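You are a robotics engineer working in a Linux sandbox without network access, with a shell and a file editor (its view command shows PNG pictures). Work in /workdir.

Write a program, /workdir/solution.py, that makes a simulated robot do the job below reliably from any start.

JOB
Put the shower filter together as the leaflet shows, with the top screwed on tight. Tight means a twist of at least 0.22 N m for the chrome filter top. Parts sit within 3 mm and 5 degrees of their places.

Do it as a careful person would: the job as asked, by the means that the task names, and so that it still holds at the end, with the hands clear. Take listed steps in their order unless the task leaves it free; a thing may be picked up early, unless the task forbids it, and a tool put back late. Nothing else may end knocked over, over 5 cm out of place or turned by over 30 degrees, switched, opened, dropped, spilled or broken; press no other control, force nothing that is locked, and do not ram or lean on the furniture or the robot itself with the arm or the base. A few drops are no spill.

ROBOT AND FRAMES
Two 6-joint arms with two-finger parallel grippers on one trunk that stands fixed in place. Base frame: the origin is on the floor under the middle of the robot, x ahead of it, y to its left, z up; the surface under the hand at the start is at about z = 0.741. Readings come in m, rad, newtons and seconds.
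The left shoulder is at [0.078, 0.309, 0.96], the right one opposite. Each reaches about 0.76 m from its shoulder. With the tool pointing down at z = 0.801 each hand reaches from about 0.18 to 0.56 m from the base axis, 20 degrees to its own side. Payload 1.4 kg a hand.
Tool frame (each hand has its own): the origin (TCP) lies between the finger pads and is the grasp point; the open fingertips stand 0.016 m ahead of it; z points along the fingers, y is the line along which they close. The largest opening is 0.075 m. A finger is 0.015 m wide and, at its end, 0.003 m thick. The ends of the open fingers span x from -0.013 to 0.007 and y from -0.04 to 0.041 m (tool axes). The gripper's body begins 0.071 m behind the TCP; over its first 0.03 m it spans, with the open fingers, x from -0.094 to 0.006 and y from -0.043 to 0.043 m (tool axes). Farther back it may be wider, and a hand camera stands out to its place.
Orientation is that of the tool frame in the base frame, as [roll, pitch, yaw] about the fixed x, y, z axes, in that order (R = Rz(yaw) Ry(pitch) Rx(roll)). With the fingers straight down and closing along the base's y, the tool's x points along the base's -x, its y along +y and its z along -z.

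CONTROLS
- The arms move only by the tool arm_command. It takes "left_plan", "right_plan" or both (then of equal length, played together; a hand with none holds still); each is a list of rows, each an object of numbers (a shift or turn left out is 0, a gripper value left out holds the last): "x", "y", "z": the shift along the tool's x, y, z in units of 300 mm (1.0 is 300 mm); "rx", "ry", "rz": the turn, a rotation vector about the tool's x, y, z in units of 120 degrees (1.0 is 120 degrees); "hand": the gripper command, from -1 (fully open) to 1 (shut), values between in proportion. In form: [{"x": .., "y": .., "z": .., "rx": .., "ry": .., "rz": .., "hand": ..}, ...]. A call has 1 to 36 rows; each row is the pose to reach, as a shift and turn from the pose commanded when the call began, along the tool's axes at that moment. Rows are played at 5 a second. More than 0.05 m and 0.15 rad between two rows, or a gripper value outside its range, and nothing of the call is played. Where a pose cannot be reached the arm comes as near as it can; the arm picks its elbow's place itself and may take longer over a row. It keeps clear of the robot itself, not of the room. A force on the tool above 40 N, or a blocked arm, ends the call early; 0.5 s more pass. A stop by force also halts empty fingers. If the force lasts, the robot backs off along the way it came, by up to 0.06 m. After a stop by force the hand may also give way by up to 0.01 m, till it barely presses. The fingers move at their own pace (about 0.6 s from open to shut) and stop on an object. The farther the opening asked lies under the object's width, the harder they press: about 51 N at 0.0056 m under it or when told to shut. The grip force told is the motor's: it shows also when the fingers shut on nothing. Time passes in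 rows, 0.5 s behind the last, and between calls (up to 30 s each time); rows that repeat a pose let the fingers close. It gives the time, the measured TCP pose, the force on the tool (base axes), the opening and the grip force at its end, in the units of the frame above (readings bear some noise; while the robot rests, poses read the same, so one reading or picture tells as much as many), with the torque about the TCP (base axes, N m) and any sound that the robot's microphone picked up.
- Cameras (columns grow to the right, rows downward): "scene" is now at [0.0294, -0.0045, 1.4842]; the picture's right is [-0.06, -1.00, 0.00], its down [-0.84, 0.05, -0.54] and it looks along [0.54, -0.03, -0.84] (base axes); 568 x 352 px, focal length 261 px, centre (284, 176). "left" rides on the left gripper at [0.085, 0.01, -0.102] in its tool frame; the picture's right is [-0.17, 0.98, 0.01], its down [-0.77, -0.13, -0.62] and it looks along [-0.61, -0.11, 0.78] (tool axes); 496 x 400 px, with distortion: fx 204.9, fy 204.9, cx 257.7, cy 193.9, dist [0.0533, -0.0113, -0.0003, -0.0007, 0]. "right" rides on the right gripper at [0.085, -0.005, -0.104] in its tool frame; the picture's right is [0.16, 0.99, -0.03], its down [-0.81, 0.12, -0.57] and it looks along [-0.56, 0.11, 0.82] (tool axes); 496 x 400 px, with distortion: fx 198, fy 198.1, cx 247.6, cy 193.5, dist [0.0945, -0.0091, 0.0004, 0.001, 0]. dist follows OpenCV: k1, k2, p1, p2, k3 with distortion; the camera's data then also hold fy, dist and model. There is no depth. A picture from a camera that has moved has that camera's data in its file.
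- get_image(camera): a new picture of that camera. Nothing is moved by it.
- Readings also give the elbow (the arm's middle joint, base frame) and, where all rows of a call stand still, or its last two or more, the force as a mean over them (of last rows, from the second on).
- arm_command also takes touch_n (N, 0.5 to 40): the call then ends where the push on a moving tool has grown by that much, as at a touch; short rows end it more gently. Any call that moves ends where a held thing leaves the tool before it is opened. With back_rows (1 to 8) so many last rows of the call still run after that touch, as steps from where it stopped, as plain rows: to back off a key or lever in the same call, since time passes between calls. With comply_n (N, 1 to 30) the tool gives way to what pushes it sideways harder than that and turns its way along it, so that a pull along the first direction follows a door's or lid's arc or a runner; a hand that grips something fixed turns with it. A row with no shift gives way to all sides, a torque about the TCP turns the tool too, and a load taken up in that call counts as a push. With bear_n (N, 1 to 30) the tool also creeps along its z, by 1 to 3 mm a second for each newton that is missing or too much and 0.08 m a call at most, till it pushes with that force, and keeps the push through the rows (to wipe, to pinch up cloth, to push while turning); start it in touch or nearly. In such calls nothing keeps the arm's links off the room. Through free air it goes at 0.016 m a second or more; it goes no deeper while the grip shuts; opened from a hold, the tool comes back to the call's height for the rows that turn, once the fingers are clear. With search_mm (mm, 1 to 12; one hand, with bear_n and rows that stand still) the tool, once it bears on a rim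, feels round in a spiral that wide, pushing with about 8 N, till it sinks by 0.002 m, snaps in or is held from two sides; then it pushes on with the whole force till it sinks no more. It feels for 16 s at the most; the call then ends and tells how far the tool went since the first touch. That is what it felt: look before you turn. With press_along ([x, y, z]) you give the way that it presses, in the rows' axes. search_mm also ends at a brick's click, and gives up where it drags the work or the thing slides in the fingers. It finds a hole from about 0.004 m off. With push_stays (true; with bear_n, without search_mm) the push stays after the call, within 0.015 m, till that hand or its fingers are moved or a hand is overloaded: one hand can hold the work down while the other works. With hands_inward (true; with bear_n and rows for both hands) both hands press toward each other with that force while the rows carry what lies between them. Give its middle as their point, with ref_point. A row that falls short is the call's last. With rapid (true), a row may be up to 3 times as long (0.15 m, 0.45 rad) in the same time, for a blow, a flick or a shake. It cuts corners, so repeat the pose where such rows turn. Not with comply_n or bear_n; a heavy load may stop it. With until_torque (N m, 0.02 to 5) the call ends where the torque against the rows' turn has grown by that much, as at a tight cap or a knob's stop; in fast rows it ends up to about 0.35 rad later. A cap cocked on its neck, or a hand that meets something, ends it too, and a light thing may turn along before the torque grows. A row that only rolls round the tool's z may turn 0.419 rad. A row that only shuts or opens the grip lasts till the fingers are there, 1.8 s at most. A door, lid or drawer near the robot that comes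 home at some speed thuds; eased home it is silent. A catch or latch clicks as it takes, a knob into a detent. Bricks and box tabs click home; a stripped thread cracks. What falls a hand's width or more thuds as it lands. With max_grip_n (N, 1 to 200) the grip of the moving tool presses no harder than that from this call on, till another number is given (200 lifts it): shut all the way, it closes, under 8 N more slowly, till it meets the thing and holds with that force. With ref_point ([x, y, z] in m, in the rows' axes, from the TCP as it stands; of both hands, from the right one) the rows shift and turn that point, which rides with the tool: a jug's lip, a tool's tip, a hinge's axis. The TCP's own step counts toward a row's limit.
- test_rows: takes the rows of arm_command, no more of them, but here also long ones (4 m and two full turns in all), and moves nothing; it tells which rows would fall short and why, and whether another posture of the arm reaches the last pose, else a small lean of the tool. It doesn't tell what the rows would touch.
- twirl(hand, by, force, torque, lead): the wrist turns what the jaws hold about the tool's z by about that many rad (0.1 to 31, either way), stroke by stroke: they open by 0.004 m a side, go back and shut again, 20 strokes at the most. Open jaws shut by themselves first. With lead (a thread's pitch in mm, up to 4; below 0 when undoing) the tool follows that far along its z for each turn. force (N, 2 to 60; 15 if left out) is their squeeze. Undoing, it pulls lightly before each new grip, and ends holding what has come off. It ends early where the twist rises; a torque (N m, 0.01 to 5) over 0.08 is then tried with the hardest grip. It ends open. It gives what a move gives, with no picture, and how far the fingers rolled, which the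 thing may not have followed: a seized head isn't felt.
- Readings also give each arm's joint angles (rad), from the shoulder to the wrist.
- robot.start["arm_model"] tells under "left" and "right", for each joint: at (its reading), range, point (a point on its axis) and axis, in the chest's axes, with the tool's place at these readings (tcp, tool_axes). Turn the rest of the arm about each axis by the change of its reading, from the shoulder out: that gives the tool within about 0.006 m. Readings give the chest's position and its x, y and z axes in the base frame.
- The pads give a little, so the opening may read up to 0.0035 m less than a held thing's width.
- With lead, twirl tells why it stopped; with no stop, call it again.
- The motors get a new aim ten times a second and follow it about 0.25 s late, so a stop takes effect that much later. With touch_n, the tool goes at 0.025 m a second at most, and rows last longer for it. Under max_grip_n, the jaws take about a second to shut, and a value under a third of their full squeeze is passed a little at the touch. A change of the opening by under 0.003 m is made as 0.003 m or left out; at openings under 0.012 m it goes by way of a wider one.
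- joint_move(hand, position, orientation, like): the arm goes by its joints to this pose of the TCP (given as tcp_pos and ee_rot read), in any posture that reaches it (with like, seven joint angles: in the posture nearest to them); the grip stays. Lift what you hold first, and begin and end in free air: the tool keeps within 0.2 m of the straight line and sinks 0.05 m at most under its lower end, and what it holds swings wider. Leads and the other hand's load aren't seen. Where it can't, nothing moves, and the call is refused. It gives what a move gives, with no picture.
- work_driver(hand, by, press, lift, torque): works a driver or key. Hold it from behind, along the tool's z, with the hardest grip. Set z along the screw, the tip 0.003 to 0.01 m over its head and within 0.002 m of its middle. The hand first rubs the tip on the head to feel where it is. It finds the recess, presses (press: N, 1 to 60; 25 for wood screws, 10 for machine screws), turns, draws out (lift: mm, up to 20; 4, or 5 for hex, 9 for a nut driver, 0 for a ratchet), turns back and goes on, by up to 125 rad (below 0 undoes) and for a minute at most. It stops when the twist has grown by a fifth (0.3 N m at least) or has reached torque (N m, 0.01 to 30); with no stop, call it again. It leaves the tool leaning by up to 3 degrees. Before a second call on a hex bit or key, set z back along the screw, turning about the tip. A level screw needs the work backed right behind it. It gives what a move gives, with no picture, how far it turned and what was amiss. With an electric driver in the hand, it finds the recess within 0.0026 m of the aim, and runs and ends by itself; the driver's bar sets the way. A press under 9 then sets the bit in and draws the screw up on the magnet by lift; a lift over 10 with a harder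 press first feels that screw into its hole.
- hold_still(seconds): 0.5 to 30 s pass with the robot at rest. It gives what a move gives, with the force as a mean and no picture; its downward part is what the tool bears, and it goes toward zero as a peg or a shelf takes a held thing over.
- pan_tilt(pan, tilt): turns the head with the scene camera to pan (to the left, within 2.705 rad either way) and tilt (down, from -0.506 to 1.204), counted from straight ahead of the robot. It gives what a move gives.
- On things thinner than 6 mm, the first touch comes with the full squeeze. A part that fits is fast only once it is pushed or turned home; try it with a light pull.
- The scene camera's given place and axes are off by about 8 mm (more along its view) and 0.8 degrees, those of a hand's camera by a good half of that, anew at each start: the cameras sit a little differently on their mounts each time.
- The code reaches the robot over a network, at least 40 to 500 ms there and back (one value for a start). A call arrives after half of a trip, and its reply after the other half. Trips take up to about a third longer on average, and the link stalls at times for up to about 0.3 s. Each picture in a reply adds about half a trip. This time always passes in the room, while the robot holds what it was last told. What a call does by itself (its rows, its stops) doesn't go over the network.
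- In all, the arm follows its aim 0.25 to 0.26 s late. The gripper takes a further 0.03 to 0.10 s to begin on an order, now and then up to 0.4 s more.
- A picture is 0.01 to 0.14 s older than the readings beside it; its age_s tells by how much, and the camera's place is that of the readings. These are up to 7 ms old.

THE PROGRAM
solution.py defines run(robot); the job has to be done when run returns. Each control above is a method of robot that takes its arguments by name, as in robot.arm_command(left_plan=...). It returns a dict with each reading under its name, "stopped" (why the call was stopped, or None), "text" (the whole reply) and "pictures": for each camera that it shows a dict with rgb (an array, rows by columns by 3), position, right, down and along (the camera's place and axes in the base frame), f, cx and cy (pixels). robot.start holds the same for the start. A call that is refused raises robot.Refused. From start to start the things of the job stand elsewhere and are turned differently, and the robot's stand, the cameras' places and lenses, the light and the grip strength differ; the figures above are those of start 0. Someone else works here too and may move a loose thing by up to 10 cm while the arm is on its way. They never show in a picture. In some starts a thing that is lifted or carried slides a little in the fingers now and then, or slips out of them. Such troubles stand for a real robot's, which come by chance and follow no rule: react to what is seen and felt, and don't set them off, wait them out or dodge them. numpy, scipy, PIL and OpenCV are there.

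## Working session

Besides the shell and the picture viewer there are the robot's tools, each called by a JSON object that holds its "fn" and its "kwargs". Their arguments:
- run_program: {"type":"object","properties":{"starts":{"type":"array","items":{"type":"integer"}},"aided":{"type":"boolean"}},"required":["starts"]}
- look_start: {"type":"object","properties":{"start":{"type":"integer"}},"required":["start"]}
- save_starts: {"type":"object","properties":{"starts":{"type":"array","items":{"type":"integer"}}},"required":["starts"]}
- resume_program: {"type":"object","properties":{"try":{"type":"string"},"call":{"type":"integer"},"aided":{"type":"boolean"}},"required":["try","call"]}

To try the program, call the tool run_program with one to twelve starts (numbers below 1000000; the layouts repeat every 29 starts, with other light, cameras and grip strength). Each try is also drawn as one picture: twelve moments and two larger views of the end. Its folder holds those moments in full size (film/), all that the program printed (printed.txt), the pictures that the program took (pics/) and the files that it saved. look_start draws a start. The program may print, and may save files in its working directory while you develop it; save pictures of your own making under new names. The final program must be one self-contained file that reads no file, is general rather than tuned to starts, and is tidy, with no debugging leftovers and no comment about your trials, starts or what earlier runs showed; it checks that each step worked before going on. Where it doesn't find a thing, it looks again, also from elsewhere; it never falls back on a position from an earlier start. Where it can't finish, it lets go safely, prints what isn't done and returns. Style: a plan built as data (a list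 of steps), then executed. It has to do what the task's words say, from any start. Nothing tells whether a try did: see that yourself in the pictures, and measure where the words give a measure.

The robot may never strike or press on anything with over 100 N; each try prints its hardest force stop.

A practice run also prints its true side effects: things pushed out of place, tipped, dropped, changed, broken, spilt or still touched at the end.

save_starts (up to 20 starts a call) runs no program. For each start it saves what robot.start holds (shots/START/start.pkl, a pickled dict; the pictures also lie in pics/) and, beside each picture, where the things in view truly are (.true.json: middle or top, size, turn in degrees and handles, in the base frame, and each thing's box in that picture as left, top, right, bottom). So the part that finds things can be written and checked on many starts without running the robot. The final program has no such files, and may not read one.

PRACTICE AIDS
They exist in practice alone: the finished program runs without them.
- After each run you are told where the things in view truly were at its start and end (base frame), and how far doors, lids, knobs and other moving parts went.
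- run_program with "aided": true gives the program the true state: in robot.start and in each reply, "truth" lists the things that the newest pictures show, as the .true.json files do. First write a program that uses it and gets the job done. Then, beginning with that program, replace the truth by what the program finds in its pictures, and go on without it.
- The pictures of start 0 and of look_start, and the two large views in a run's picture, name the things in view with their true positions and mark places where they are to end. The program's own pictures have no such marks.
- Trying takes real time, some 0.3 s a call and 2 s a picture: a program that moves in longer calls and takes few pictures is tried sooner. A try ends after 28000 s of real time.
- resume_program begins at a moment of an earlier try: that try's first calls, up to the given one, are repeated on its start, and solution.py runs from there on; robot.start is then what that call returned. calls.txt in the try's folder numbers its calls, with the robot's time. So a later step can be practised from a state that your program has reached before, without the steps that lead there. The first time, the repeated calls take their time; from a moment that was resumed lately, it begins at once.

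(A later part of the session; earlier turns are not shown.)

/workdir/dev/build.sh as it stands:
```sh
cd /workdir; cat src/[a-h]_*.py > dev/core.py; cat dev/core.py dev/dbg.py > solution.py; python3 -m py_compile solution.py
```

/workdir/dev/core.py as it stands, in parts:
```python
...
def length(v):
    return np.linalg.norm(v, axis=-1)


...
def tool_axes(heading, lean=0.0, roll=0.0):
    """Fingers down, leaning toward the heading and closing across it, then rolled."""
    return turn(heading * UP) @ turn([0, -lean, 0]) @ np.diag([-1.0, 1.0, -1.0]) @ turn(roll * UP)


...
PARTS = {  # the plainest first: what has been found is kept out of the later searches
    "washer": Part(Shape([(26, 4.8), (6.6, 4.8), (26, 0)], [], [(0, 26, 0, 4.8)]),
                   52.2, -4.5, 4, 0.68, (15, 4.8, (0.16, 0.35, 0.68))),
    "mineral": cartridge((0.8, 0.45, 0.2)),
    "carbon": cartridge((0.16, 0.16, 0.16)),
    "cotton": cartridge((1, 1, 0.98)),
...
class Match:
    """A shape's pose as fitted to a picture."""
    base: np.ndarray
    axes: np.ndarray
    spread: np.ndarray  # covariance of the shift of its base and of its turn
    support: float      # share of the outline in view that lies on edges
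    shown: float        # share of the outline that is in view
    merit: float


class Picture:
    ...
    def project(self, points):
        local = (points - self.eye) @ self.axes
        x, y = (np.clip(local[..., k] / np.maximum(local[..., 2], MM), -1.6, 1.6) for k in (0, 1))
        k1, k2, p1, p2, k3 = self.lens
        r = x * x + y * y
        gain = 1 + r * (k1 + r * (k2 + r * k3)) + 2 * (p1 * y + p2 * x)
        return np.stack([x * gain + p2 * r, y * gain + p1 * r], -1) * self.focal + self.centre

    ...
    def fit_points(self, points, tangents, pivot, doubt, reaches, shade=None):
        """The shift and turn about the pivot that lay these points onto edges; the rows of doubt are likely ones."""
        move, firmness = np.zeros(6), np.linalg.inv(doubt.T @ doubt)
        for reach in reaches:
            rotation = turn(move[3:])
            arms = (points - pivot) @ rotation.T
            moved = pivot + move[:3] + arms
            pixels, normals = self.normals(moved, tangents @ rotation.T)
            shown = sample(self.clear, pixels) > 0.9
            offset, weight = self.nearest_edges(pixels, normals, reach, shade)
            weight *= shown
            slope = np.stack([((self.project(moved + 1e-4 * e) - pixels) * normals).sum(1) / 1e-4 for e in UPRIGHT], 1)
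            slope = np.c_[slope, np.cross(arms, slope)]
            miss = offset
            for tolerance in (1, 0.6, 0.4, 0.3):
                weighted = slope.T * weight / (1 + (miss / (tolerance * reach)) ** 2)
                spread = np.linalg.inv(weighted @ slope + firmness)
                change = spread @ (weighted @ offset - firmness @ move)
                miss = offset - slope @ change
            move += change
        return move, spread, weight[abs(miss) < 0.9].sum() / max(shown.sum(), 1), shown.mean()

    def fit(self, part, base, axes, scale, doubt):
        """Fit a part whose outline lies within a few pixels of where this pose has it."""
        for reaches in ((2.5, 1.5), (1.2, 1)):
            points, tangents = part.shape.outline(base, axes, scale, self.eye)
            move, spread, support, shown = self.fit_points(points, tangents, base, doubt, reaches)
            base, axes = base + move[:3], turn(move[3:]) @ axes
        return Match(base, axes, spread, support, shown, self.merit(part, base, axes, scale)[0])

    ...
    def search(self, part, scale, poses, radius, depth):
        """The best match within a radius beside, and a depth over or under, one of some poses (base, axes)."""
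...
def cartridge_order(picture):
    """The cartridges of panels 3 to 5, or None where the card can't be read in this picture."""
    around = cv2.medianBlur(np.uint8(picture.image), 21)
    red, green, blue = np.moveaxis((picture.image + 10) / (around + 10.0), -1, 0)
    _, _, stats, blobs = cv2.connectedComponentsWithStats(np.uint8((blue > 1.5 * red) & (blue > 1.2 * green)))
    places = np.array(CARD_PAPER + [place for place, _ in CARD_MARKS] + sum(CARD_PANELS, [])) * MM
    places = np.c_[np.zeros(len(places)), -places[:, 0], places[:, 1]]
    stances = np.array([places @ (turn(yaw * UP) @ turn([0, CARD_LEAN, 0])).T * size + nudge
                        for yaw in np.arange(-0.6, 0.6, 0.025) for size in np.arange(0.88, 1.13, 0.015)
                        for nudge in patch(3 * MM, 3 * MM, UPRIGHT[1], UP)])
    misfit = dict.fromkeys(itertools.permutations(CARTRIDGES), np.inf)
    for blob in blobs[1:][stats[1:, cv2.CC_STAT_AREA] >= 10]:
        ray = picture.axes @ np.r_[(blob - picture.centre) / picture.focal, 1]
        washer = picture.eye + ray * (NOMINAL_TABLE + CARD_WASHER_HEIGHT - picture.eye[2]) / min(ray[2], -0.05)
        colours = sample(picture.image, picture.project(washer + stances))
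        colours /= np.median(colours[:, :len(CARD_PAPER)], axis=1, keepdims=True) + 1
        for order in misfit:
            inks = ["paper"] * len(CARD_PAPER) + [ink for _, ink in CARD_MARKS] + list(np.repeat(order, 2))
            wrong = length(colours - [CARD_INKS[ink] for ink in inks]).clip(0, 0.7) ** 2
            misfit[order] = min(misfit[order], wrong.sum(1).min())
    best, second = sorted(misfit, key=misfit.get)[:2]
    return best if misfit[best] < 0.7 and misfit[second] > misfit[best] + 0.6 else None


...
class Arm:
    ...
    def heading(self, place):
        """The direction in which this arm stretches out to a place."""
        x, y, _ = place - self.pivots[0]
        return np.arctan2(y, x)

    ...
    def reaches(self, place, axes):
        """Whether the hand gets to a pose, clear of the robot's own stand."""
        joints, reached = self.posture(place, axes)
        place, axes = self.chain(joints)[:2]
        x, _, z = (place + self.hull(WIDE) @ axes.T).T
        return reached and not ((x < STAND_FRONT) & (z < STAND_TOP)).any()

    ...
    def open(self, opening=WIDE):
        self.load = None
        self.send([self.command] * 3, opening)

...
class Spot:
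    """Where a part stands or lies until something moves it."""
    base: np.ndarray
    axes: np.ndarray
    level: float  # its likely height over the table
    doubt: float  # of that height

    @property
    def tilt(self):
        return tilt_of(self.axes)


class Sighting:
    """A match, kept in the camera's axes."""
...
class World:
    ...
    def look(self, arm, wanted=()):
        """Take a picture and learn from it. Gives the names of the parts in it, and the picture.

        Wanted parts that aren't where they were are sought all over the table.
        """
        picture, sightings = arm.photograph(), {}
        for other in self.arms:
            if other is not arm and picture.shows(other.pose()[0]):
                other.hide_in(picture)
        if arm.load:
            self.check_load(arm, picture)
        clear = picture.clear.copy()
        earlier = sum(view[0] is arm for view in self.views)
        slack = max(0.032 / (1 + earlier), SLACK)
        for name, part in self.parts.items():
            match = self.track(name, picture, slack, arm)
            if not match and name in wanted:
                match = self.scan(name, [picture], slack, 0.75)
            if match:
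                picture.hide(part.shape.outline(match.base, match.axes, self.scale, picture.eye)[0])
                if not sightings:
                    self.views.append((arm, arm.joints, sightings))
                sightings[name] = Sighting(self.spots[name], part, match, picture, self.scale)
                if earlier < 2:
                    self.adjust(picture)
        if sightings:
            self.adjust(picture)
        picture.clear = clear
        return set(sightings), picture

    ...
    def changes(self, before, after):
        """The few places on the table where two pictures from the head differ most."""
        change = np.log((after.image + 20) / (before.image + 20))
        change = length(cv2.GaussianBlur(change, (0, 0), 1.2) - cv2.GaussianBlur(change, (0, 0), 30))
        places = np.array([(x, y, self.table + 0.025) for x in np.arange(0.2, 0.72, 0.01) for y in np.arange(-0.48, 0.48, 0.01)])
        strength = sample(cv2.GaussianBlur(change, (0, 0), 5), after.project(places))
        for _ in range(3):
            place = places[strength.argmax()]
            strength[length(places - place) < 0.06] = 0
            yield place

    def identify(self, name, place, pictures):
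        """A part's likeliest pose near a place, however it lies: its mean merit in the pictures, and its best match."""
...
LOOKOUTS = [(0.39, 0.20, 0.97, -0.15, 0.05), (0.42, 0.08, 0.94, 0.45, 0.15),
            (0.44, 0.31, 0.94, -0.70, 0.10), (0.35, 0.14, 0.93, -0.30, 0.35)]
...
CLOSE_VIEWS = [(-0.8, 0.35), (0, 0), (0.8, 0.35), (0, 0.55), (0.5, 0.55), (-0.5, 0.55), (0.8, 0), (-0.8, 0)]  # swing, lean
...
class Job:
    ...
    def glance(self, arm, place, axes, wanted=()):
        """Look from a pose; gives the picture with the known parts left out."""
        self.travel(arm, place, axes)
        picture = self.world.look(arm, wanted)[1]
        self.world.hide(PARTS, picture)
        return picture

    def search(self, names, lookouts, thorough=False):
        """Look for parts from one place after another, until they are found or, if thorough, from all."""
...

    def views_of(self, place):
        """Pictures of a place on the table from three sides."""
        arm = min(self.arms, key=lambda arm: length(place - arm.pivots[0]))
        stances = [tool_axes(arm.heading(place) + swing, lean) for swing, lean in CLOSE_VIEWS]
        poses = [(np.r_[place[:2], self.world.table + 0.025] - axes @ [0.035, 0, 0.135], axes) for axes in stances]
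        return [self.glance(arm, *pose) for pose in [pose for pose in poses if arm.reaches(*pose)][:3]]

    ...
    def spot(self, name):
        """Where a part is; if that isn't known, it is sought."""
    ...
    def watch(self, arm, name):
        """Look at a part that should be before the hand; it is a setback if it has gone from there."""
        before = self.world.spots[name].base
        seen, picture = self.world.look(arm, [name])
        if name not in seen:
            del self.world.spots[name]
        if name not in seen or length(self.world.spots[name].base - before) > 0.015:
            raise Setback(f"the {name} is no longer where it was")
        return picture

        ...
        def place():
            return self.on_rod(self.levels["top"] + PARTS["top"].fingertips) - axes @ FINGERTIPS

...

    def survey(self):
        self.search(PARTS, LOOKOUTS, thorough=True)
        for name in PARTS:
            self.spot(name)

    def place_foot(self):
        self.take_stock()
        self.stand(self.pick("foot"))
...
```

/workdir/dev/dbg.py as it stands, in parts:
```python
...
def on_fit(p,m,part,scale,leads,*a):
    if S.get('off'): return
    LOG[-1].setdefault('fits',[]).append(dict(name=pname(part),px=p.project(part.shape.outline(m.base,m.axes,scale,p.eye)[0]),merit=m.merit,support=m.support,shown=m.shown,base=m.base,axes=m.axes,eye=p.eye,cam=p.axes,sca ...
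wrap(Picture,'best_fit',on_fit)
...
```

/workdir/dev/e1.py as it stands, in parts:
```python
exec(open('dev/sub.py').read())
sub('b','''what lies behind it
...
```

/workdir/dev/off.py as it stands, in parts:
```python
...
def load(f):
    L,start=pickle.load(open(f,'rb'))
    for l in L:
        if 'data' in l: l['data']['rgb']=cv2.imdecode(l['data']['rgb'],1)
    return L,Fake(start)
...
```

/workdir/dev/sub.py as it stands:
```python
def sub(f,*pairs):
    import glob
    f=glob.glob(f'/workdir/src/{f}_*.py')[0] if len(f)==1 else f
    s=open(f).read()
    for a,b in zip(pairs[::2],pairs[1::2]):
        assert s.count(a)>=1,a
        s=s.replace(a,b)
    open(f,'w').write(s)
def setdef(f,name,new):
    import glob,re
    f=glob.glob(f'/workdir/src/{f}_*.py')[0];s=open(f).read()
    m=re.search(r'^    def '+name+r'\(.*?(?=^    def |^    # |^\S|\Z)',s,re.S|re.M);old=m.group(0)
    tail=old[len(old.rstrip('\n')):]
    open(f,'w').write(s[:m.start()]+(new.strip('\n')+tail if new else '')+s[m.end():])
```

```bash
cd /workdir && export OMP_NUM_THREADS=1 && python3 - <<'E'
exec(open('dev/sub.py').read())
sub('c','''    support: float      # share of the outline in view that lies on edges
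''','',
'return move, spread, weight[abs(miss) < 0.9].sum() / max(shown.sum(), 1), shown.mean()','return move, spread, shown.mean()',
'move, spread, support, shown =','move, spread, shown =','spread, support, shown, self','spread, shown, self')
sub('dev/dbg.py','support=m.support,','')
sub('f','''    doubt: float  # of that height
''','''    doubt: float  # of that height
    seen: int = 0  # in so many pictures
''',
'''                sightings[name] = Sighting(self.spots[name], part, match, picture, self.scale)
''','''                sightings[name] = Sighting(self.spots[name], part, match, picture, self.scale)
                self.spots[name].seen += 1
''',
'''            place = places[strength.argmax()]
            strength[length(places - place) < 0.06] = 0
            yield place
''','''            place = places[strength.argmax()]
            if strength.max() > 0.09:
                yield place
            strength[length(places - place) < 0.06] = 0
''')
setdef('g','views_of','''
    def views_of(self, place, wanted=()):
        """Pictures of a place on the table from three sides."""
        arm = min(self.arms, key=lambda arm: length(place - arm.pivots[0]))
        stances = [tool_axes(arm.heading(place) + swing, lean) for swing, lean in CLOSE_VIEWS]
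        poses = [(np.r_[place[:2], self.world.table + 0.025] - axes @ [0.035, 0, 0.135], axes) for axes in stances]
        return [self.glance(arm, *pose, wanted) for pose in [pose for pose in poses if arm.reaches(*pose)][:3]]
''')
setdef('g','survey','''
    def survey(self):
        self.search(PARTS, LOOKOUTS, thorough=True)
        for name in PARTS:
            if self.spot(name).seen < 3:  # from one side, other edges can pass for a faint outline
                self.views_of(self.spot(name).base, [name])
''')
sub('g','''            del self.world.spots[name]
''','''            self.last_touch = self.world.spots.pop(name).base
''')
E
sh dev/build.sh; grep -h "STEP find\|STEP read" -A1 runs/042_start25/trace.txt | head; cat runs/042_start25/printed.txt | head -20; awk '$1>=290 && $1<=325' runs/042_start23/trace.txt | cut -c1-200; awk '$1>=405 && $1<=430' runs/042_start25/trace.txt | cut -c1-200
```

```text
6 STEP read the leaflet clock 5 real 5
16 STEP find the parts clock 15 real 15
18 look l was97 min108 car95 cot96 foo107 top20 she38 s1.009
fetch top: something is in the way of the right fingers
291 look l car105 cot97 top95 she46 s0.979
291 ident mineral [430. 60.] 3 m100 [458.2 61.6 741.7] t0 T [456. 67. 748.] t0
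293 look l min101 s0.978
294 reach [2.7 0. 2.1] [2.3 0. -2.2]
295 look l min95 s0.978
297 reach [0.8 -0.1 -1.3] [2.9 -0.1 -3.3]
300 reach [0.6 0.2 -6.3] [4.9 0.5 -16.]
300 SETBACK something is in the way of the left fingers
300 recover
302 lift mineral
304 look l min101 s0.979
306 reach [-2.3 0.4 0.5] [2. 1.4 -2.7]
307 look l min94 s0.979
309 reach [-3.9 2.5 -5.4] [-1.3 3.5 -7.3]
312 reach [-2.8 2.1 -7.1] [-9.4 9.2 -16.]
312 SETBACK something is in the way of the left fingers
312 recover
314 lift mineral
316 look l min98 s0.978
318 reach [-0.5 0.8 1.2] [0.6 -2.4 -2.3]
319 look l min100 s0.978
321 reach [-5.1 2.2 -5.2] [-3.7 -0.6 -6.7]
323 reach [0.8 0.6 0.1] [-3.4 1. -7.]
324 look l min95 s0.978
406 look r min0 car102 cot0 sta114 she100 s0.984
408 look r min103 car0 cot89 sta150 s0.984
408 ident top [380. -120.] 3 m101 [381.7 -115.3 743.6] t0 T [387. -115. 760.] t0
410 look r top95 s0.984
412 reach [-2.7 -1.6 -0.5] [1.1 0.6 -1.2]
413 look r top96 s0.984
415 reach [-3.3 -1.7 -3.5] [-1.7 -0.9 -4.2]
418 reach [-3.3 -1.7 -6.7] [-11.1 -5.1 -16.]
418 SETBACK something is in the way of the right fingers
418 recover
420 lift top
422 look r top105 s0.984
424 reach [-3.1 -0.9 -0.4] [1.2 1.5 -1.8]
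425 look r top102 s0.984
427 reach [-2.9 -1.9 -2.7] [-1.3 -0.1 -4.1]
428 reach [-0.9 -0.6 -0.2] [-2. -0.6 -4.2]
429 look r top97 s0.984
```

```bash
cd /workdir && export OMP_NUM_THREADS=1 && python3 dev/show.py c=2 s=800 042_25 10 12 14 16; cat dev/tleaf.py; ls shots | wc -l
```

```text
import sys,pickle,glob,time
src=open('dev/core.py').read().replace("    return best if misfit","    print(np.round([misfit[best],misfit[second]],2),''.join(b[:2] for b in best),end=' ')\n    return best if misfit");exec(src)
for s in range(29):
    t=time.time();print(s,cartridge_order(Picture(pickle.load(open(f'shots/{s}/start.pkl','rb'))['pictures']['scene'])) is not None,round(time.time()-t,1),end=' | ' if s%3<2 else '\n')
print()
for s in range(12):
    L,_=pickle.load(open(f'runs/021_start{s}/log.pkl','rb'));d=L[0]['data'];d['rgb']=cv2.imdecode(d['rgb'],1)
    t=time.time();print(s,cartridge_order(Picture(d)) is not None,round(time.time()-t,1),end=' | ' if s%3<2 else '\n')
29
```

View /workdir/view/a.png

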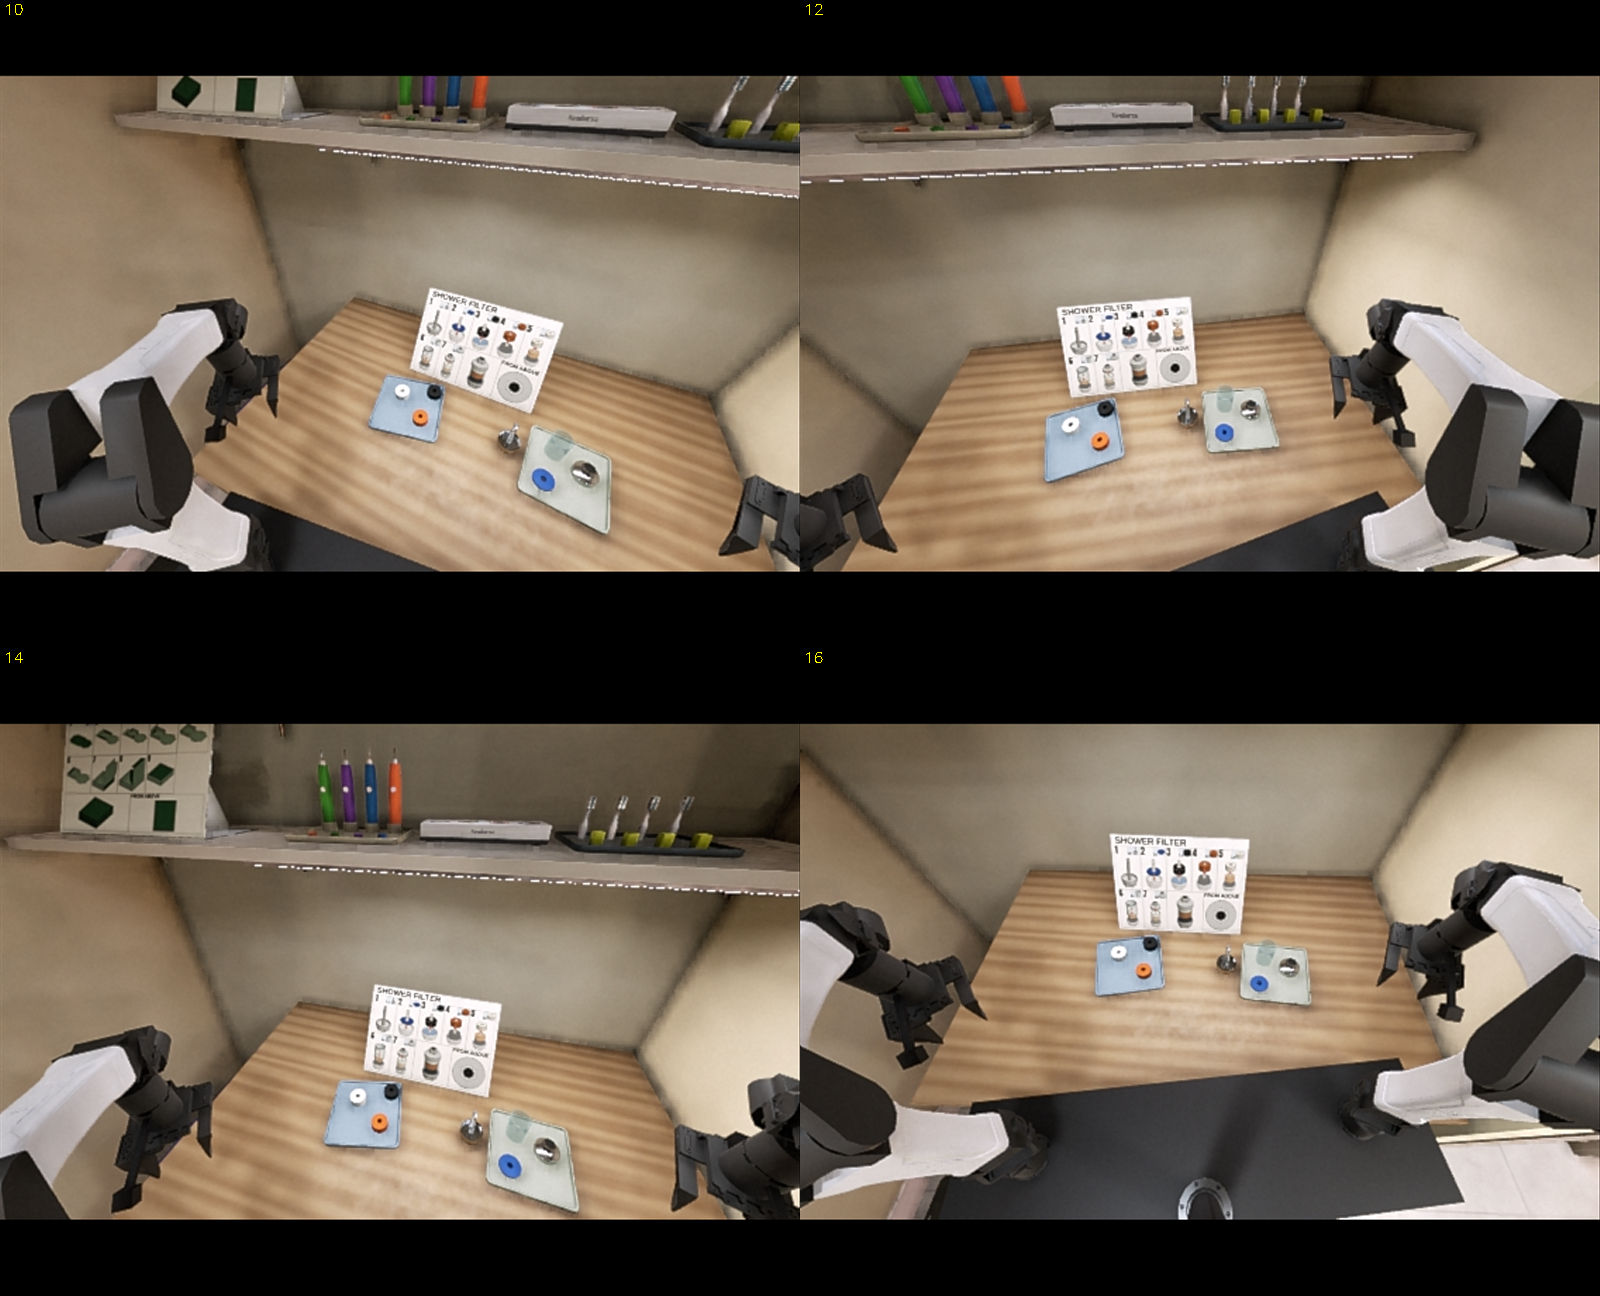

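```bash
cd /workdir && export OMP_NUM_THREADS=1 && cat > dev/tleaf.py <<'E'
import sys,pickle,glob,time
src=open('dev/core.py').read().replace("    return best if misfit","    RES[:]=[misfit[best],misfit[second],''.join(b[:2] for b in best)]\n    return best if misfit");RES=[];exec(src)
TRUE={s:o for o,ss in {'micoca':(0,4,5,6,10,11,14,18,19,22,28),'cocami':(1,9,12,15,16,24,27),'camico':(2,3,7,8,13,17,20,21,23,25,26)}.items() for s in ss}
def go(tag,s,d):
    ok=cartridge_order(Picture(d)) is not None
    print('%s %.2f/%.2f%s%s'%(tag,RES[0],RES[1],'' if ok else ' REJ','' if RES[2]==TRUE[s%29] else ' WRONG'),end=' | ',flush=True)
if 'shots' in sys.argv:
  for p in sorted(glob.glob('shots/*'),key=lambda p:int(p[6:])):
    go(p[6:],int(p[6:]),pickle.load(open(p+'/start.pkl','rb'))['pictures']['scene'])
print()
if 'runs' in sys.argv:
  for p in sorted(glob.glob('runs/0[234]*')):
    if p[5:8] not in ('021','037','041','042'): continue
    try: L,_=pickle.load(open(p+'/log.pkl','rb'))
    except: continue
    for l in L:
        if l['cam']=='scene' and l['n']<20:
            d=l['data'];d['rgb']=cv2.imdecode(d['rgb'],1);go(p[5:].replace('start',''),int(p.split('start')[1]),d)
E
python3 dev/tleaf.py shots > /tmp/a.txt & python3 dev/tleaf.py runs; wait; echo; cat /tmp/a.txt
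```

```text
021_0 0.09/1.25 | 021_1 0.08/1.30 | 021_10 0.22/1.03 | 021_11 0.09/1.08 | 021_2 0.10/1.43 | 021_3 0.06/1.38 | 021_4 0.36/1.44 | 021_5 0.17/1.08 | 021_6 0.27/1.13 | 021_7 0.18/1.45 | 021_8 0.11/1.22 | 021_9 0.17/1.31 | 037_10 0.15/0.99 | 037_11 0.05/1.01 | 037_12 0.30/1.50 | 037_13 0.18/1.19 | 037_14 0.14/1.10 | 037_15 0.08/1.16 | 037_16 0.27/1.44 | 037_17 0.13/1.36 | 041_18 0.26/1.27 | 041_19 0.15/1.01 | 041_20 0.09/1.52 | 041_21 0.09/1.30 | 042_22 0.30/1.40 | 042_23 0.10/1.45 | 042_24 0.07/1.27 | 042_25 2.91/2.92 REJ WRONG | 042_25 2.84/2.89 REJ WRONG | 042_25 2.91/2.92 REJ WRONG | 042_25 2.63/2.75 REJ WRONG | 042_25 0.32/1.57 | 
0 1.06/1.79 REJ | 1 0.25/1.26 | 2 1.21/1.61 REJ WRONG | 3 0.05/1.36 | 4 0.11/1.17 | 5 0.15/1.01 | 6 0.13/1.05 | 7 0.07/1.41 | 8 0.11/1.16 | 9 0.11/1.25 | 10 0.16/0.98 | 11 0.09/1.09 | 12 0.23/1.53 | 13 0.14/1.35 | 14 0.11/1.04 | 15 0.09/1.08 | 16 0.19/1.35 | 17 0.11/1.41 | 18 0.27/1.25 | 19 0.14/1.06 | 20 0.09/1.51 | 21 0.09/1.31 | 22 0.33/1.45 | 23 0.09/1.37 | 24 0.07/1.24 | 25 2.77/2.97 REJ WRONG | 26 0.07/1.42 | 27 0.18/1.32 | 28 0.10/1.03 | 
```

```bash
cd /workdir && export OMP_NUM_THREADS=1 && python3 - <<'E'
import pickle
exec(open('dev/core.py').read())
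L,_=pickle.load(open('runs/042_start25/log.pkl','rb'));ims=[]
D=[]
for l in L:
    if l['cam']=='scene' and l['n'] in (8,16):
        d=l['data'];d['rgb']=cv2.imdecode(d['rgb'],1);D.append(d)
D+=[pickle.load(open(f'shots/{s}/start.pkl','rb'))['pictures']['scene'] for s in (0,2)]
for d in D:
    picture=Picture(d)
    around = cv2.medianBlur(np.uint8(picture.image), 21)
    red, green, blue = np.moveaxis((picture.image + 10) / (around + 10.0), -1, 0)
    m=np.uint8((blue > 1.5 * red) & (blue > 1.2 * green))
    _, _, stats, blobs = cv2.connectedComponentsWithStats(m)
    print([(b.round().tolist(),int(s[4])) for b,s in zip(blobs[1:],stats[1:])])
    c=picture.project(np.array([0.66,0.03,0.87])).astype(int);y0=max(c[1]-60,0)
    im=np.asarray(d['rgb'])[y0:y0+120,c[0]-90:c[0]+90,::-1]
    ims.append(cv2.resize(im,None,fx=4,fy=4,interpolation=cv2.INTER_NEAREST))
cv2.imwrite('view/a.png',np.vstack([np.hstack(ims[:2]),np.hstack(ims[2:])]))
E
```

```text
[([276.0, 128.0], 2), ([268.0, 140.0], 6), ([273.0, 141.0], 3), ([229.0, 187.0], 13), ([267.0, 190.0], 24), ([225.0, 220.0], 25), ([339.0, 224.0], 114), ([447.0, 303.0], 37)]
[([256.0, 90.0], 5), ([248.0, 105.0], 11), ([253.0, 105.0], 8), ([253.0, 159.0], 42), ([214.0, 156.0], 14), ([326.0, 184.0], 102), ([213.0, 189.0], 26), ([420.0, 243.0], 58), ([130.0, 272.0], 35)]
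[([274.0, 64.0], 14), ([266.0, 82.0], 49), ([385.0, 104.0], 13), ([378.0, 132.0], 19), ([220.0, 135.0], 3), ([316.0, 140.0], 2), ([264.0, 149.0], 15), ([244.0, 158.0], 8), ([391.0, 163.0], 3), ([196.0, 172.0], 27), ([252.0, 173.0], 4), ([299.0, 177.0], 8), ([247.0, 184.0], 1), ([347.0, 190.0], 158), ([244.0, 188.0], 2), ([391.0, 202.0], 39), ([376.0, 202.0], 30), ([87.0, 214.0], 23), ([444.0, 268.0], 54), ([141.0, 280.0], 63), ([157.0, 284.0], 25), ([481.0, 308.0], 35), ([491.0, 320.0], 3)]
[([296.0, 62.0], 15), ([287.0, 80.0], 50), ([255.0, 139.0], 22), ([209.0, 144.0], 21), ([262.0, 172.0], 9), ([240.0, 178.0], 6), ([212.0, 182.0], 18), ([337.0, 186.0], 113), ([142.0, 269.0], 6), ([463.0, 287.0], 7)]
```

View /workdir/view/a.png

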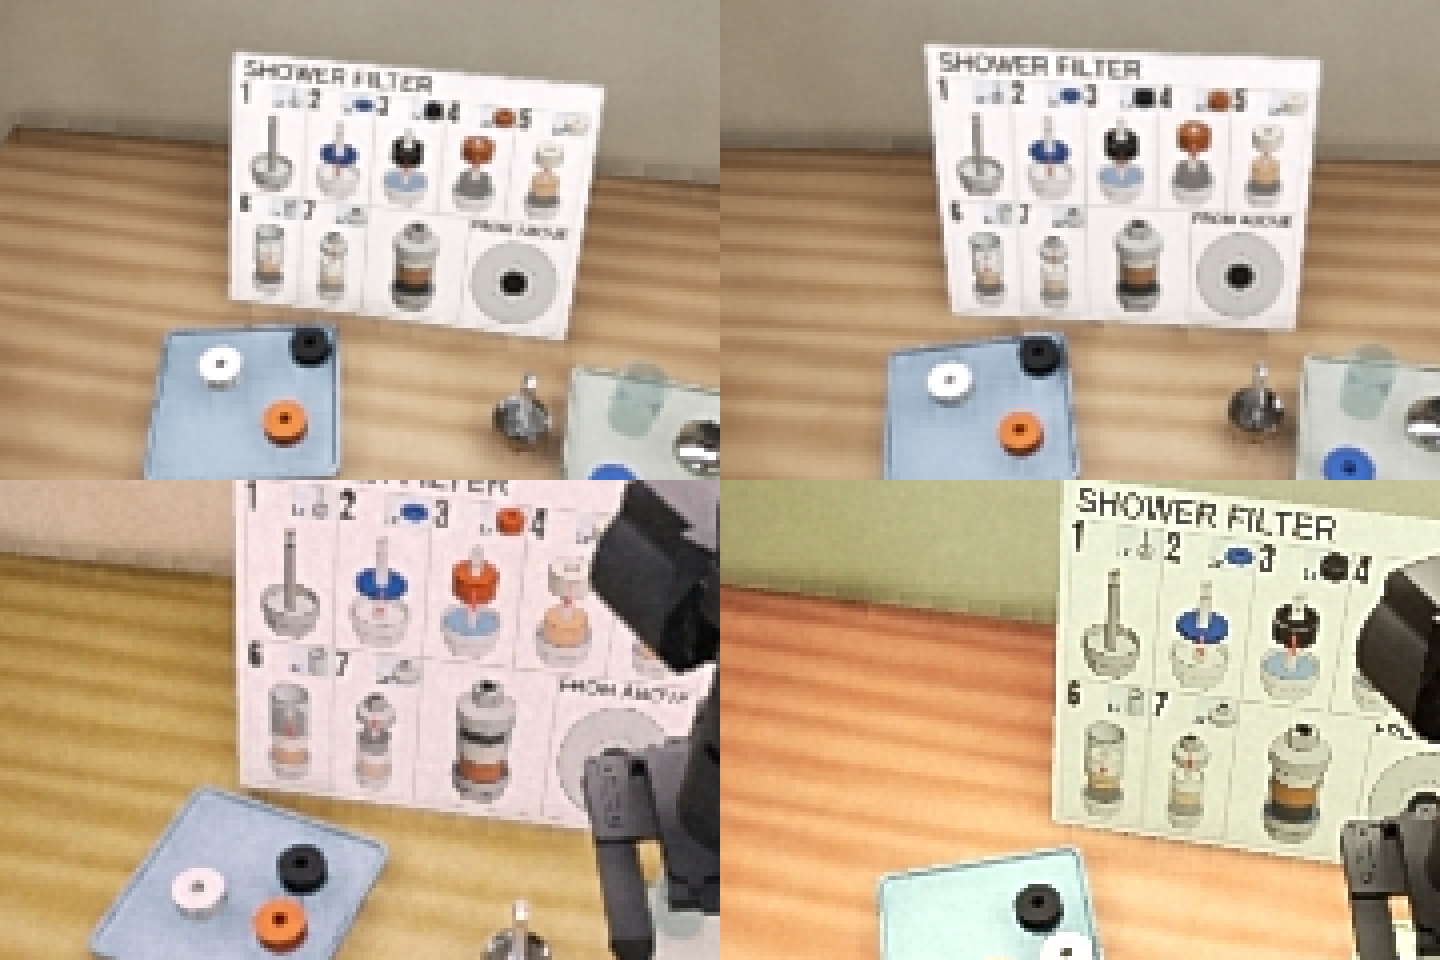

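{"fn": "save_starts", "kwargs": {"starts": [54,83,112,141,170,199,33,62,51,80,35,64,41,70,45,74,47,76,39,68]}}

```text
shots/54: start.pkl, pics/000_scene.true.json, pics/000_right.true.json, pics/000_left.true.json
shots/83: start.pkl, pics/000_scene.true.json, pics/000_right.true.json, pics/000_left.true.json
shots/112: start.pkl, pics/000_scene.true.json, pics/000_right.true.json, pics/000_left.true.json
shots/141: start.pkl, pics/000_scene.true.json, pics/000_right.true.json, pics/000_left.true.json
shots/170: start.pkl, pics/000_scene.true.json, pics/000_right.true.json, pics/000_left.true.json
shots/199: start.pkl, pics/000_scene.true.json, pics/000_right.true.json, pics/000_left.true.json
shots/33: start.pkl, pics/000_scene.true.json, pics/000_right.true.json, pics/000_left.true.json
shots/62: start.pkl, pics/000_scene.true.json, pics/000_right.true.json, pics/000_left.true.json
shots/51: start.pkl, pics/000_scene.true.json, pics/000_right.true.json, pics/000_left.true.json
shots/80: start.pkl, pics/000_scene.true.json, pics/000_right.true.json, pics/000_left.true.json
shots/35: start.pkl, pics/000_scene.true.json, pics/000_right.true.json, pics/000_left.true.json
shots/64: start.pkl, pics/000_scene.true.json, pics/000_right.true.json, pics/000_left.true.json
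shots/41: start.pkl, pics/000_scene.true.json, pics/000_right.true.json, pics/000_left.true.json
shots/70: start.pkl, pics/000_scene.true.json, pics/000_right.true.json, pics/000_left.true.json
shots/45: start.pkl, pics/000_scene.true.json, pics/000_right.true.json, pics/000_left.true.json
shots/74: start.pkl, pics/000_scene.true.json, pics/000_right.true.json, pics/000_left.true.json
shots/47: start.pkl, pics/000_scene.true.json, pics/000_right.true.json, pics/000_left.true.json
shots/76: start.pkl, pics/000_scene.true.json, pics/000_right.true.json, pics/000_left.true.json
shots/39: start.pkl, pics/000_scene.true.json, pics/000_right.true.json, pics/000_left.true.json
shots/68: start.pkl, pics/000_scene.true.json, pics/000_right.true.json, pics/000_left.true.json
```

```bash
cd /workdir && export OMP_NUM_THREADS=1 && python3 - <<'E'
exec(open('dev/sub.py').read())
sub('d','''    _, _, stats, blobs = cv2.connectedComponentsWithStats(np.uint8((blue > 1.5 * red) & (blue > 1.2 * green)))
''','''    bluish = cv2.dilate(np.uint8((blue > 1.35 * red) & (blue > 1.15 * green)), np.ones((3, 5)))
''','for blob in blobs[1:][stats[1:, cv2.CC_STAT_AREA] >= 10]:','for blob in cv2.connectedComponentsWithStats(bluish)[3][1:]:',
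'np.arange(0.88, 1.13, 0.015)','np.arange(0.84, 1.17, 0.015)')
E
sh dev/build.sh; time python3 dev/tleaf.py runs
```

```text
021_0 0.08/1.27 | 021_1 0.08/1.25 | 021_10 0.16/1.02 | 021_11 0.07/1.06 | 021_2 0.10/1.43 | 021_3 0.07/1.39 | 021_4 0.09/1.11 | 021_5 0.17/1.07 | 021_6 0.21/1.06 | 021_7 0.08/1.41 | 021_8 0.13/1.22 | 021_9 0.15/1.30 | 037_10 0.16/0.99 | 037_11 0.05/1.02 | 037_12 0.13/1.29 | 037_13 0.18/1.23 | 037_14 0.15/1.09 | 037_15 0.08/1.12 | 037_16 0.14/1.16 | 037_17 0.13/1.36 | 041_18 0.12/1.20 | 041_19 0.13/0.99 | 041_20 0.09/1.52 | 041_21 0.07/1.24 | 042_22 0.16/1.03 | 042_23 0.09/1.44 | 042_24 0.08/1.30 | 042_25 0.21/1.46 | 042_25 0.21/1.41 | 042_25 0.19/1.43 | 042_25 0.21/1.43 | 042_25 0.16/1.52 | 
real	0m35.407s
user	0m33.363s
sys	0m2.656s
```

```bash
cd /workdir && export OMP_NUM_THREADS=1 && python3 dev/tleaf.py shots; python3 - <<'E'
import json
for s in (25,54,83,112,4,33,62):
    T=json.load(open(f'/workdir/shots/{s}/pics/000_scene.true.json'))
    T=T if isinstance(T,list) else T.get('things',T)
    print(s,[(t['name'][-8:],t['centre'],t['size'][2]) for t in T if 'foot' in t['name'] or 'leaflet' in t['name'] or 'shell' in t['name']])
E
```

```text
0 1.09/1.87 REJ | 1 0.25/1.18 | 2 1.26/1.58 REJ WRONG | 3 0.06/1.36 | 4 0.11/1.24 | 5 0.14/1.00 | 6 0.14/1.09 | 7 0.08/1.39 | 8 0.11/1.25 | 9 0.11/1.23 | 10 0.16/0.99 | 11 0.09/1.04 | 12 0.13/1.33 | 13 0.13/1.35 | 14 0.11/1.03 | 15 0.09/1.13 | 16 0.11/1.19 | 17 0.11/1.41 | 18 0.10/1.14 | 19 0.14/1.04 | 20 0.08/1.49 | 21 0.08/1.29 | 22 0.15/1.04 | 23 0.08/1.34 | 24 0.08/1.27 | 25 0.16/1.53 | 26 0.07/1.45 | 27 0.18/1.30 | 28 0.11/1.04 | 33 0.09/1.14 | 35 0.16/1.05 | 39 0.08/1.08 | 41 0.15/1.23 | 45 0.08/1.36 | 47 0.09/1.07 | 51 0.07/1.07 | 54 0.07/1.41 | 62 0.08/1.07 | 64 0.08/1.05 | 68 0.09/1.06 | 70 0.10/1.38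 | 74 0.16/1.30 | 76 0.21/0.95 | 80 0.12/0.94 | 83 0.09/1.38 | 112 0.07/1.12 | 141 0.08/1.50 | 170 0.04/1.32 | 199 0.11/1.32 | 
25 [('ter foot', [0.497, -0.124, 0.793], 0.104), ('er shell', [0.512, -0.241, 0.78], 0.066)]
54 [('ter foot', [0.497, -0.124, 0.793], 0.104), ('er shell', [0.512, -0.241, 0.78], 0.066), (' leaflet', [0.734, -0.009, 0.864], 0.245)]
83 [('ter foot', [0.497, -0.124, 0.793], 0.104), ('er shell', [0.512, -0.241, 0.78], 0.066)]
112 [('ter foot', [0.497, -0.124, 0.793], 0.104), ('er shell', [0.512, -0.241, 0.78], 0.066)]
4 [('ter foot', [0.436, 0.085, 0.798], 0.102), ('er shell', [0.503, -0.032, 0.785], 0.065), (' leaflet', [0.719, 0.134, 0.876], 0.258)]
33 [('ter foot', [0.436, 0.085, 0.798], 0.102), ('er shell', [0.503, -0.032, 0.785], 0.065)]
62 [('ter foot', [0.436, 0.085, 0.798], 0.102), ('er shell', [0.503, -0.032, 0.785], 0.065)]
```

{"fn": "run_program", "kwargs": {"starts": [18,19,20,21,25,26,27,28], "aided": true}}

```text
start 18: the program ran to its end; ended at 451 s after 190 calls; force stops 0; side effects: filter foot is still touched; picture: runs/044_start18/film.png
truly, at the start (base frame, m): chrome filter foot middle [0.536, 0.036, 0.792], turned -169.0 degrees; blue sealing washer middle [0.478, -0.138, 0.753], turned -114.0 degrees; mineral cartridge middle [0.608, 0.198, 0.755], turned -75.0 degrees; cotton cartridge middle [0.507, 0.161, 0.755], turned -161.0 degrees; carbon cartridge middle [0.494, 0.26, 0.755], turned 101.0 degrees; clear filter shell middle [0.552, -0.16, 0.778], turned 123.0 degrees; chrome filter top middle [0.426, -0.221, 0.763], turned 29.0 degrees; green filter tray middle [0.498, -0.194, 0.744], turned -111.0 degrees
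truly, at the end (base frame, m): chrome filter foot middle [0.282, 0.434, 0.966], turned -132.0 degrees; blue sealing washer middle [0.269, 0.426, 0.938], turned -9.0 degrees; mineral cartridge middle [0.275, 0.43, 0.95], turned -35.0 degrees; cotton cartridge middle [0.507, 0.161, 0.755], turned -161.0 degrees; carbon cartridge middle [0.494, 0.26, 0.755], turned 101.0 degrees; clear filter shell middle [0.552, -0.16, 0.778], turned 123.0 degrees; chrome filter top middle [0.426, -0.221, 0.763], turned 29.0 degrees; green filter tray middle [0.498, -0.194, 0.744], turned -111.0 degrees; blue cartridge tray middle [0.537, 0.187, 0.744], turned -110.0 degrees
stand the foot where both hands reach it: the foot is no longer where it was
put on the first cartridge: the foot is no longer where it was
put on the first cartridge: the foot doesn't stand
put on the first cartridge: the foot doesn't stand
put on the first cartridge: the foot doesn't stand
put on the first cartridge: the foot doesn't stand
put on the first cartridge: the foot doesn't stand
put on the first cartridge: the foot doesn't stand
put on the first cartridge: the foot doesn't stand
Not done: put on the first cartridge; put on the second cartridge; put on the third cartridge; put on the shell; put on the top; run the top down its thread; tighten the top; stand the filter on the table; take the hands away

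start 19: the program ran to its end; ended at 858 s after 486 calls; force stops 0; side effects: none; picture: runs/044_start19/film.png
truly, at the start (base frame, m): chrome filter foot middle [0.488, 0.107, 0.798], turned 63.0 degrees; blue sealing washer middle [0.52, -0.057, 0.763], turned 72.0 degrees; mineral cartridge middle [0.469, 0.23, 0.764], turned -157.0 degrees; cotton cartridge middle [0.468, 0.339, 0.764], turned 87.0 degrees; carbon cartridge middle [0.588, 0.248, 0.764], turned -127.0 degrees; clear filter shell middle [0.616, -0.045, 0.785], turned -73.0 degrees; chrome filter top middle [0.542, -0.137, 0.771], turned 54.0 degrees; blue cartridge tray middle [0.538, 0.293, 0.754], turned -85.0 degrees
truly, at the end (base frame, m): chrome filter foot middle [0.323, 0.001, 0.798], turned -81.0 degrees; mineral cartridge middle [0.323, 0.001, 0.781], turned 49.0 degrees; cotton cartridge middle [0.322, 0.0, 0.802], turned -87.0 degrees; carbon cartridge middle [0.322, 0.0, 0.823], turned 69.0 degrees; clear filter shell middle [0.323, 0.0, 0.803], turned -170.0 degrees; chrome filter top middle [0.323, 0.001, 0.848], turned 95.0 degrees; blue cartridge tray middle [0.538, 0.293, 0.754], turned -85.0 degrees
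The filter is together and its top is tight.

start 20: the program ran to its end; ended at 926 s after 502 calls; force stops 0; side effects: none; picture: runs/044_start20/film.png
truly, at the start (base frame, m): chrome filter foot middle [0.423, 0.075, 0.796], turned -67.0 degrees; blue sealing washer middle [0.485, -0.069, 0.759], turned 78.0 degrees; carbon cartridge middle [0.452, 0.325, 0.761], turned -126.0 degrees; mineral cartridge middle [0.522, 0.303, 0.761], turned -106.0 degrees; cotton cartridge middle [0.475, 0.244, 0.761], turned -149.0 degrees; clear filter shell middle [0.581, -0.131, 0.783], turned -28.0 degrees; chrome filter top middle [0.477, -0.151, 0.768], turned -13.0 degrees; blue cartridge tray middle [0.496, 0.29, 0.75], turned -81.0 degrees; green filter tray middle [0.527, -0.113, 0.75], turned -94.0 degrees
truly, at the end (base frame, m): chrome filter foot middle [0.33, 0.002, 0.796], turned 100.0 degrees; carbon cartridge middle [0.329, 0.002, 0.779], turned 51.0 degrees; mineral cartridge middle [0.329, 0.002, 0.801], turned 76.0 degrees; cotton cartridge middle [0.329, 0.002, 0.822], turned 40.0 degrees; clear filter shell middle [0.33, 0.002, 0.801], turned -128.0 degrees; chrome filter top middle [0.33, 0.002, 0.848], turned 172.0 degrees; blue cartridge tray middle [0.496, 0.29, 0.75], turned -81.0 degrees
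stand the foot where both hands reach it: the foot is no longer where it was
The filter is together and its top is tight.

start 21: the program ran to its end; ended at 849 s after 484 calls; force stops 0; side effects: none; picture: runs/044_start21/film.png
truly, at the start (base frame, m): chrome filter foot middle [0.487, -0.092, 0.804], turned -46.0 degrees; blue sealing washer middle [0.442, -0.202, 0.762], turned 91.0 degrees; carbon cartridge middle [0.522, 0.115, 0.764], turned 133.0 degrees; mineral cartridge middle [0.431, 0.144, 0.764], turned 4.0 degrees; cotton cartridge middle [0.537, 0.205, 0.764], turned -180.0 degrees; clear filter shell middle [0.516, -0.231, 0.789], turned 85.0 degrees; chrome filter top middle [0.452, -0.297, 0.773], turned -100.0 degrees; green filter tray middle [0.472, -0.251, 0.753], turned -96.0 degrees; blue cartridge tray middle [0.499, 0.161, 0.753], turned -108.0 degrees
truly, at the end (base frame, m): chrome filter foot middle [0.324, -0.005, 0.804], turned -165.0 degrees; blue sealing washer middle [0.324, -0.005, 0.771], turned -10.0 degrees; carbon cartridge middle [0.325, -0.005, 0.786], turned -29.0 degrees; mineral cartridge middle [0.324, -0.005, 0.809], turned -164.0 degrees; cotton cartridge middle [0.325, -0.005, 0.833], turned 7.0 degrees; clear filter shell middle [0.324, -0.005, 0.81], turned -15.0 degrees; chrome filter top middle [0.324, -0.005, 0.862], turned -23.0 degrees; green filter tray middle [0.472, -0.252, 0.753], turned -96.0 degrees; blue cartridge tray middle [0.499, 0.161, 0.753], turned -108.0 degrees
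The filter is together and its top is tight.

start 25: the program ran to its end; ended at 991 s after 554 calls; force stops 0; side effects: none; picture: runs/044_start25/film.png
truly, at the start (base frame, m): chrome filter foot middle [0.497, -0.124, 0.793], turned 75.0 degrees; blue sealing washer middle [0.426, -0.207, 0.756], turned -116.0 degrees; carbon cartridge middle [0.596, 0.097, 0.758], turned 177.0 degrees; mineral cartridge middle [0.499, 0.117, 0.758], turned 47.0 degrees; cotton cartridge middle [0.568, 0.191, 0.758], turned 151.0 degrees; clear filter shell middle [0.512, -0.241, 0.78], turned 169.0 degrees; chrome filter top middle [0.47, -0.305, 0.766], turned -33.0 degrees; green filter tray middle [0.461, -0.262, 0.748], turned -103.0 degrees; blue cartridge tray middle [0.534, 0.161, 0.748], turned -87.0 degrees
truly, at the end (base frame, m): chrome filter foot middle [0.328, -0.003, 0.793], turned -93.0 degrees; carbon cartridge middle [0.328, -0.002, 0.776], turned -41.0 degrees; mineral cartridge middle [0.328, -0.003, 0.798], turned 146.0 degrees; cotton cartridge middle [0.328, -0.003, 0.819], turned -72.0 degrees; clear filter shell middle [0.328, -0.002, 0.799], turned 10.0 degrees; chrome filter top middle [0.328, -0.003, 0.845], turned 130.0 degrees; green filter tray middle [0.461, -0.262, 0.748], turned -103.0 degrees; blue cartridge tray middle [0.534, 0.161, 0.748], turned -87.0 degrees
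put on the second cartridge: the mineral is no longer where it was
put on the second cartridge: the mineral slipped out of the fingers
The filter is together and its top is tight.

start 26: the program ran to its end; ended at 944 s after 588 calls; force stops 0; side effects: none; picture: runs/044_start26/film.png
truly, at the start (base frame, m): chrome filter foot middle [0.471, -0.008, 0.793], turned -99.0 degrees; blue sealing washer middle [0.466, -0.15, 0.755], turned -104.0 degrees; carbon cartridge middle [0.554, 0.111, 0.756], turned 117.0 degrees; mineral cartridge middle [0.43, 0.146, 0.756], turned 56.0 degrees; cotton cartridge middle [0.519, 0.222, 0.756], turned 71.0 degrees; clear filter shell middle [0.554, -0.176, 0.78], turned -113.0 degrees; chrome filter top middle [0.475, -0.232, 0.765], turned -68.0 degrees; blue cartridge tray middle [0.479, 0.157, 0.746], turned -73.0 degrees; green filter tray middle [0.502, -0.203, 0.746], turned -102.0 degrees
truly, at the end (base frame, m): chrome filter foot middle [0.327, 0.002, 0.793], turned 144.0 degrees; carbon cartridge middle [0.327, 0.001, 0.776], turned -42.0 degrees; mineral cartridge middle [0.327, 0.002, 0.798], turned -99.0 degrees; cotton cartridge middle [0.327, 0.002, 0.82], turned -112.0 degrees; clear filter shell middle [0.327, 0.001, 0.799], turned 151.0 degrees; chrome filter top middle [0.327, 0.002, 0.848], turned -124.0 degrees; green filter tray middle [0.502, -0.203, 0.746], turned -102.0 degrees; blue cartridge tray middle [0.479, 0.157, 0.746], turned -73.0 degrees
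The filter is together and its top is tight.

start 27: the program ran to its end; ended at 824 s after 515 calls; force stops 0; side effects: none; picture: runs/044_start27/film.png
truly, at the start (base frame, m): chrome filter foot middle [0.451, -0.039, 0.799], turned 5.0 degrees; blue sealing washer middle [0.467, -0.211, 0.764], turned 114.0 degrees; cotton cartridge middle [0.517, 0.097, 0.765], turned -173.0 degrees; carbon cartridge middle [0.522, 0.16, 0.765], turned 42.0 degrees; mineral cartridge middle [0.628, 0.156, 0.765], turned -166.0 degrees; clear filter shell middle [0.55, -0.214, 0.786], turned -144.0 degrees; chrome filter top middle [0.536, -0.301, 0.772], turned -62.0 degrees; green filter tray middle [0.506, -0.266, 0.755], turned -98.0 degrees
truly, at the end (base frame, m): chrome filter foot middle [0.333, -0.002, 0.799], turned -93.0 degrees; cotton cartridge middle [0.333, -0.002, 0.783], turned 28.0 degrees; carbon cartridge middle [0.333, -0.003, 0.803], turned -135.0 degrees; mineral cartridge middle [0.333, -0.003, 0.824], turned 45.0 degrees; clear filter shell middle [0.333, -0.003, 0.804], turned 142.0 degrees; chrome filter top middle [0.333, -0.002, 0.849], turned -124.0 degrees; green filter tray middle [0.506, -0.266, 0.755], turned -98.0 degrees
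put on the second cartridge: something is in the way of the left fingers
The filter is together and its top is tight.

start 28: the program ran to its end; ended at 482 s after 191 calls; force stops 0; side effects: none; picture: runs/044_start28/film.png
truly, at the start (base frame, m): chrome filter foot middle [0.496, -0.134, 0.792], turned 134.0 degrees; blue sealing washer middle [0.419, -0.253, 0.757], turned -65.0 degrees; mineral cartridge middle [0.604, 0.048, 0.758], turned -3.0 degrees; cotton cartridge middle [0.586, 0.118, 0.758], turned 16.0 degrees; carbon cartridge middle [0.494, 0.012, 0.758], turned -39.0 degrees; clear filter shell middle [0.504, -0.254, 0.78], turned -90.0 degrees; chrome filter top middle [0.52, -0.346, 0.765], turned 130.0 degrees; green filter tray middle [0.467, -0.306, 0.748], turned -91.0 degrees
truly, at the end (base frame, m): chrome filter foot middle [0.4, 0.258, 0.762], turned -107.0 degrees; mineral cartridge middle [0.39, 0.264, 0.765], turned 61.0 degrees; cotton cartridge middle [0.586, 0.118, 0.758], turned 16.0 degrees; carbon cartridge middle [0.494, 0.012, 0.758], turned -39.0 degrees; clear filter shell middle [0.504, -0.254, 0.78], turned -90.0 degrees; chrome filter top middle [0.52, -0.346, 0.765], turned 130.0 degrees; green filter tray middle [0.467, -0.306, 0.748], turned -91.0 degrees
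put on the first cartridge: the foot is no longer where it was
put on the first cartridge: the foot doesn't stand
put on the first cartridge: the foot doesn't stand
put on the first cartridge: the foot doesn't stand
put on the first cartridge: the foot doesn't stand
put on the first cartridge: the foot doesn't stand
put on the first cartridge: the foot doesn't stand
put on the first cartridge: the foot doesn't stand
Not done: put on the first cartridge; put on the second cartridge; put on the third cartridge; put on the shell; put on the top; run the top down its thread; tighten the top; stand the filter on the table; take the hands away
```

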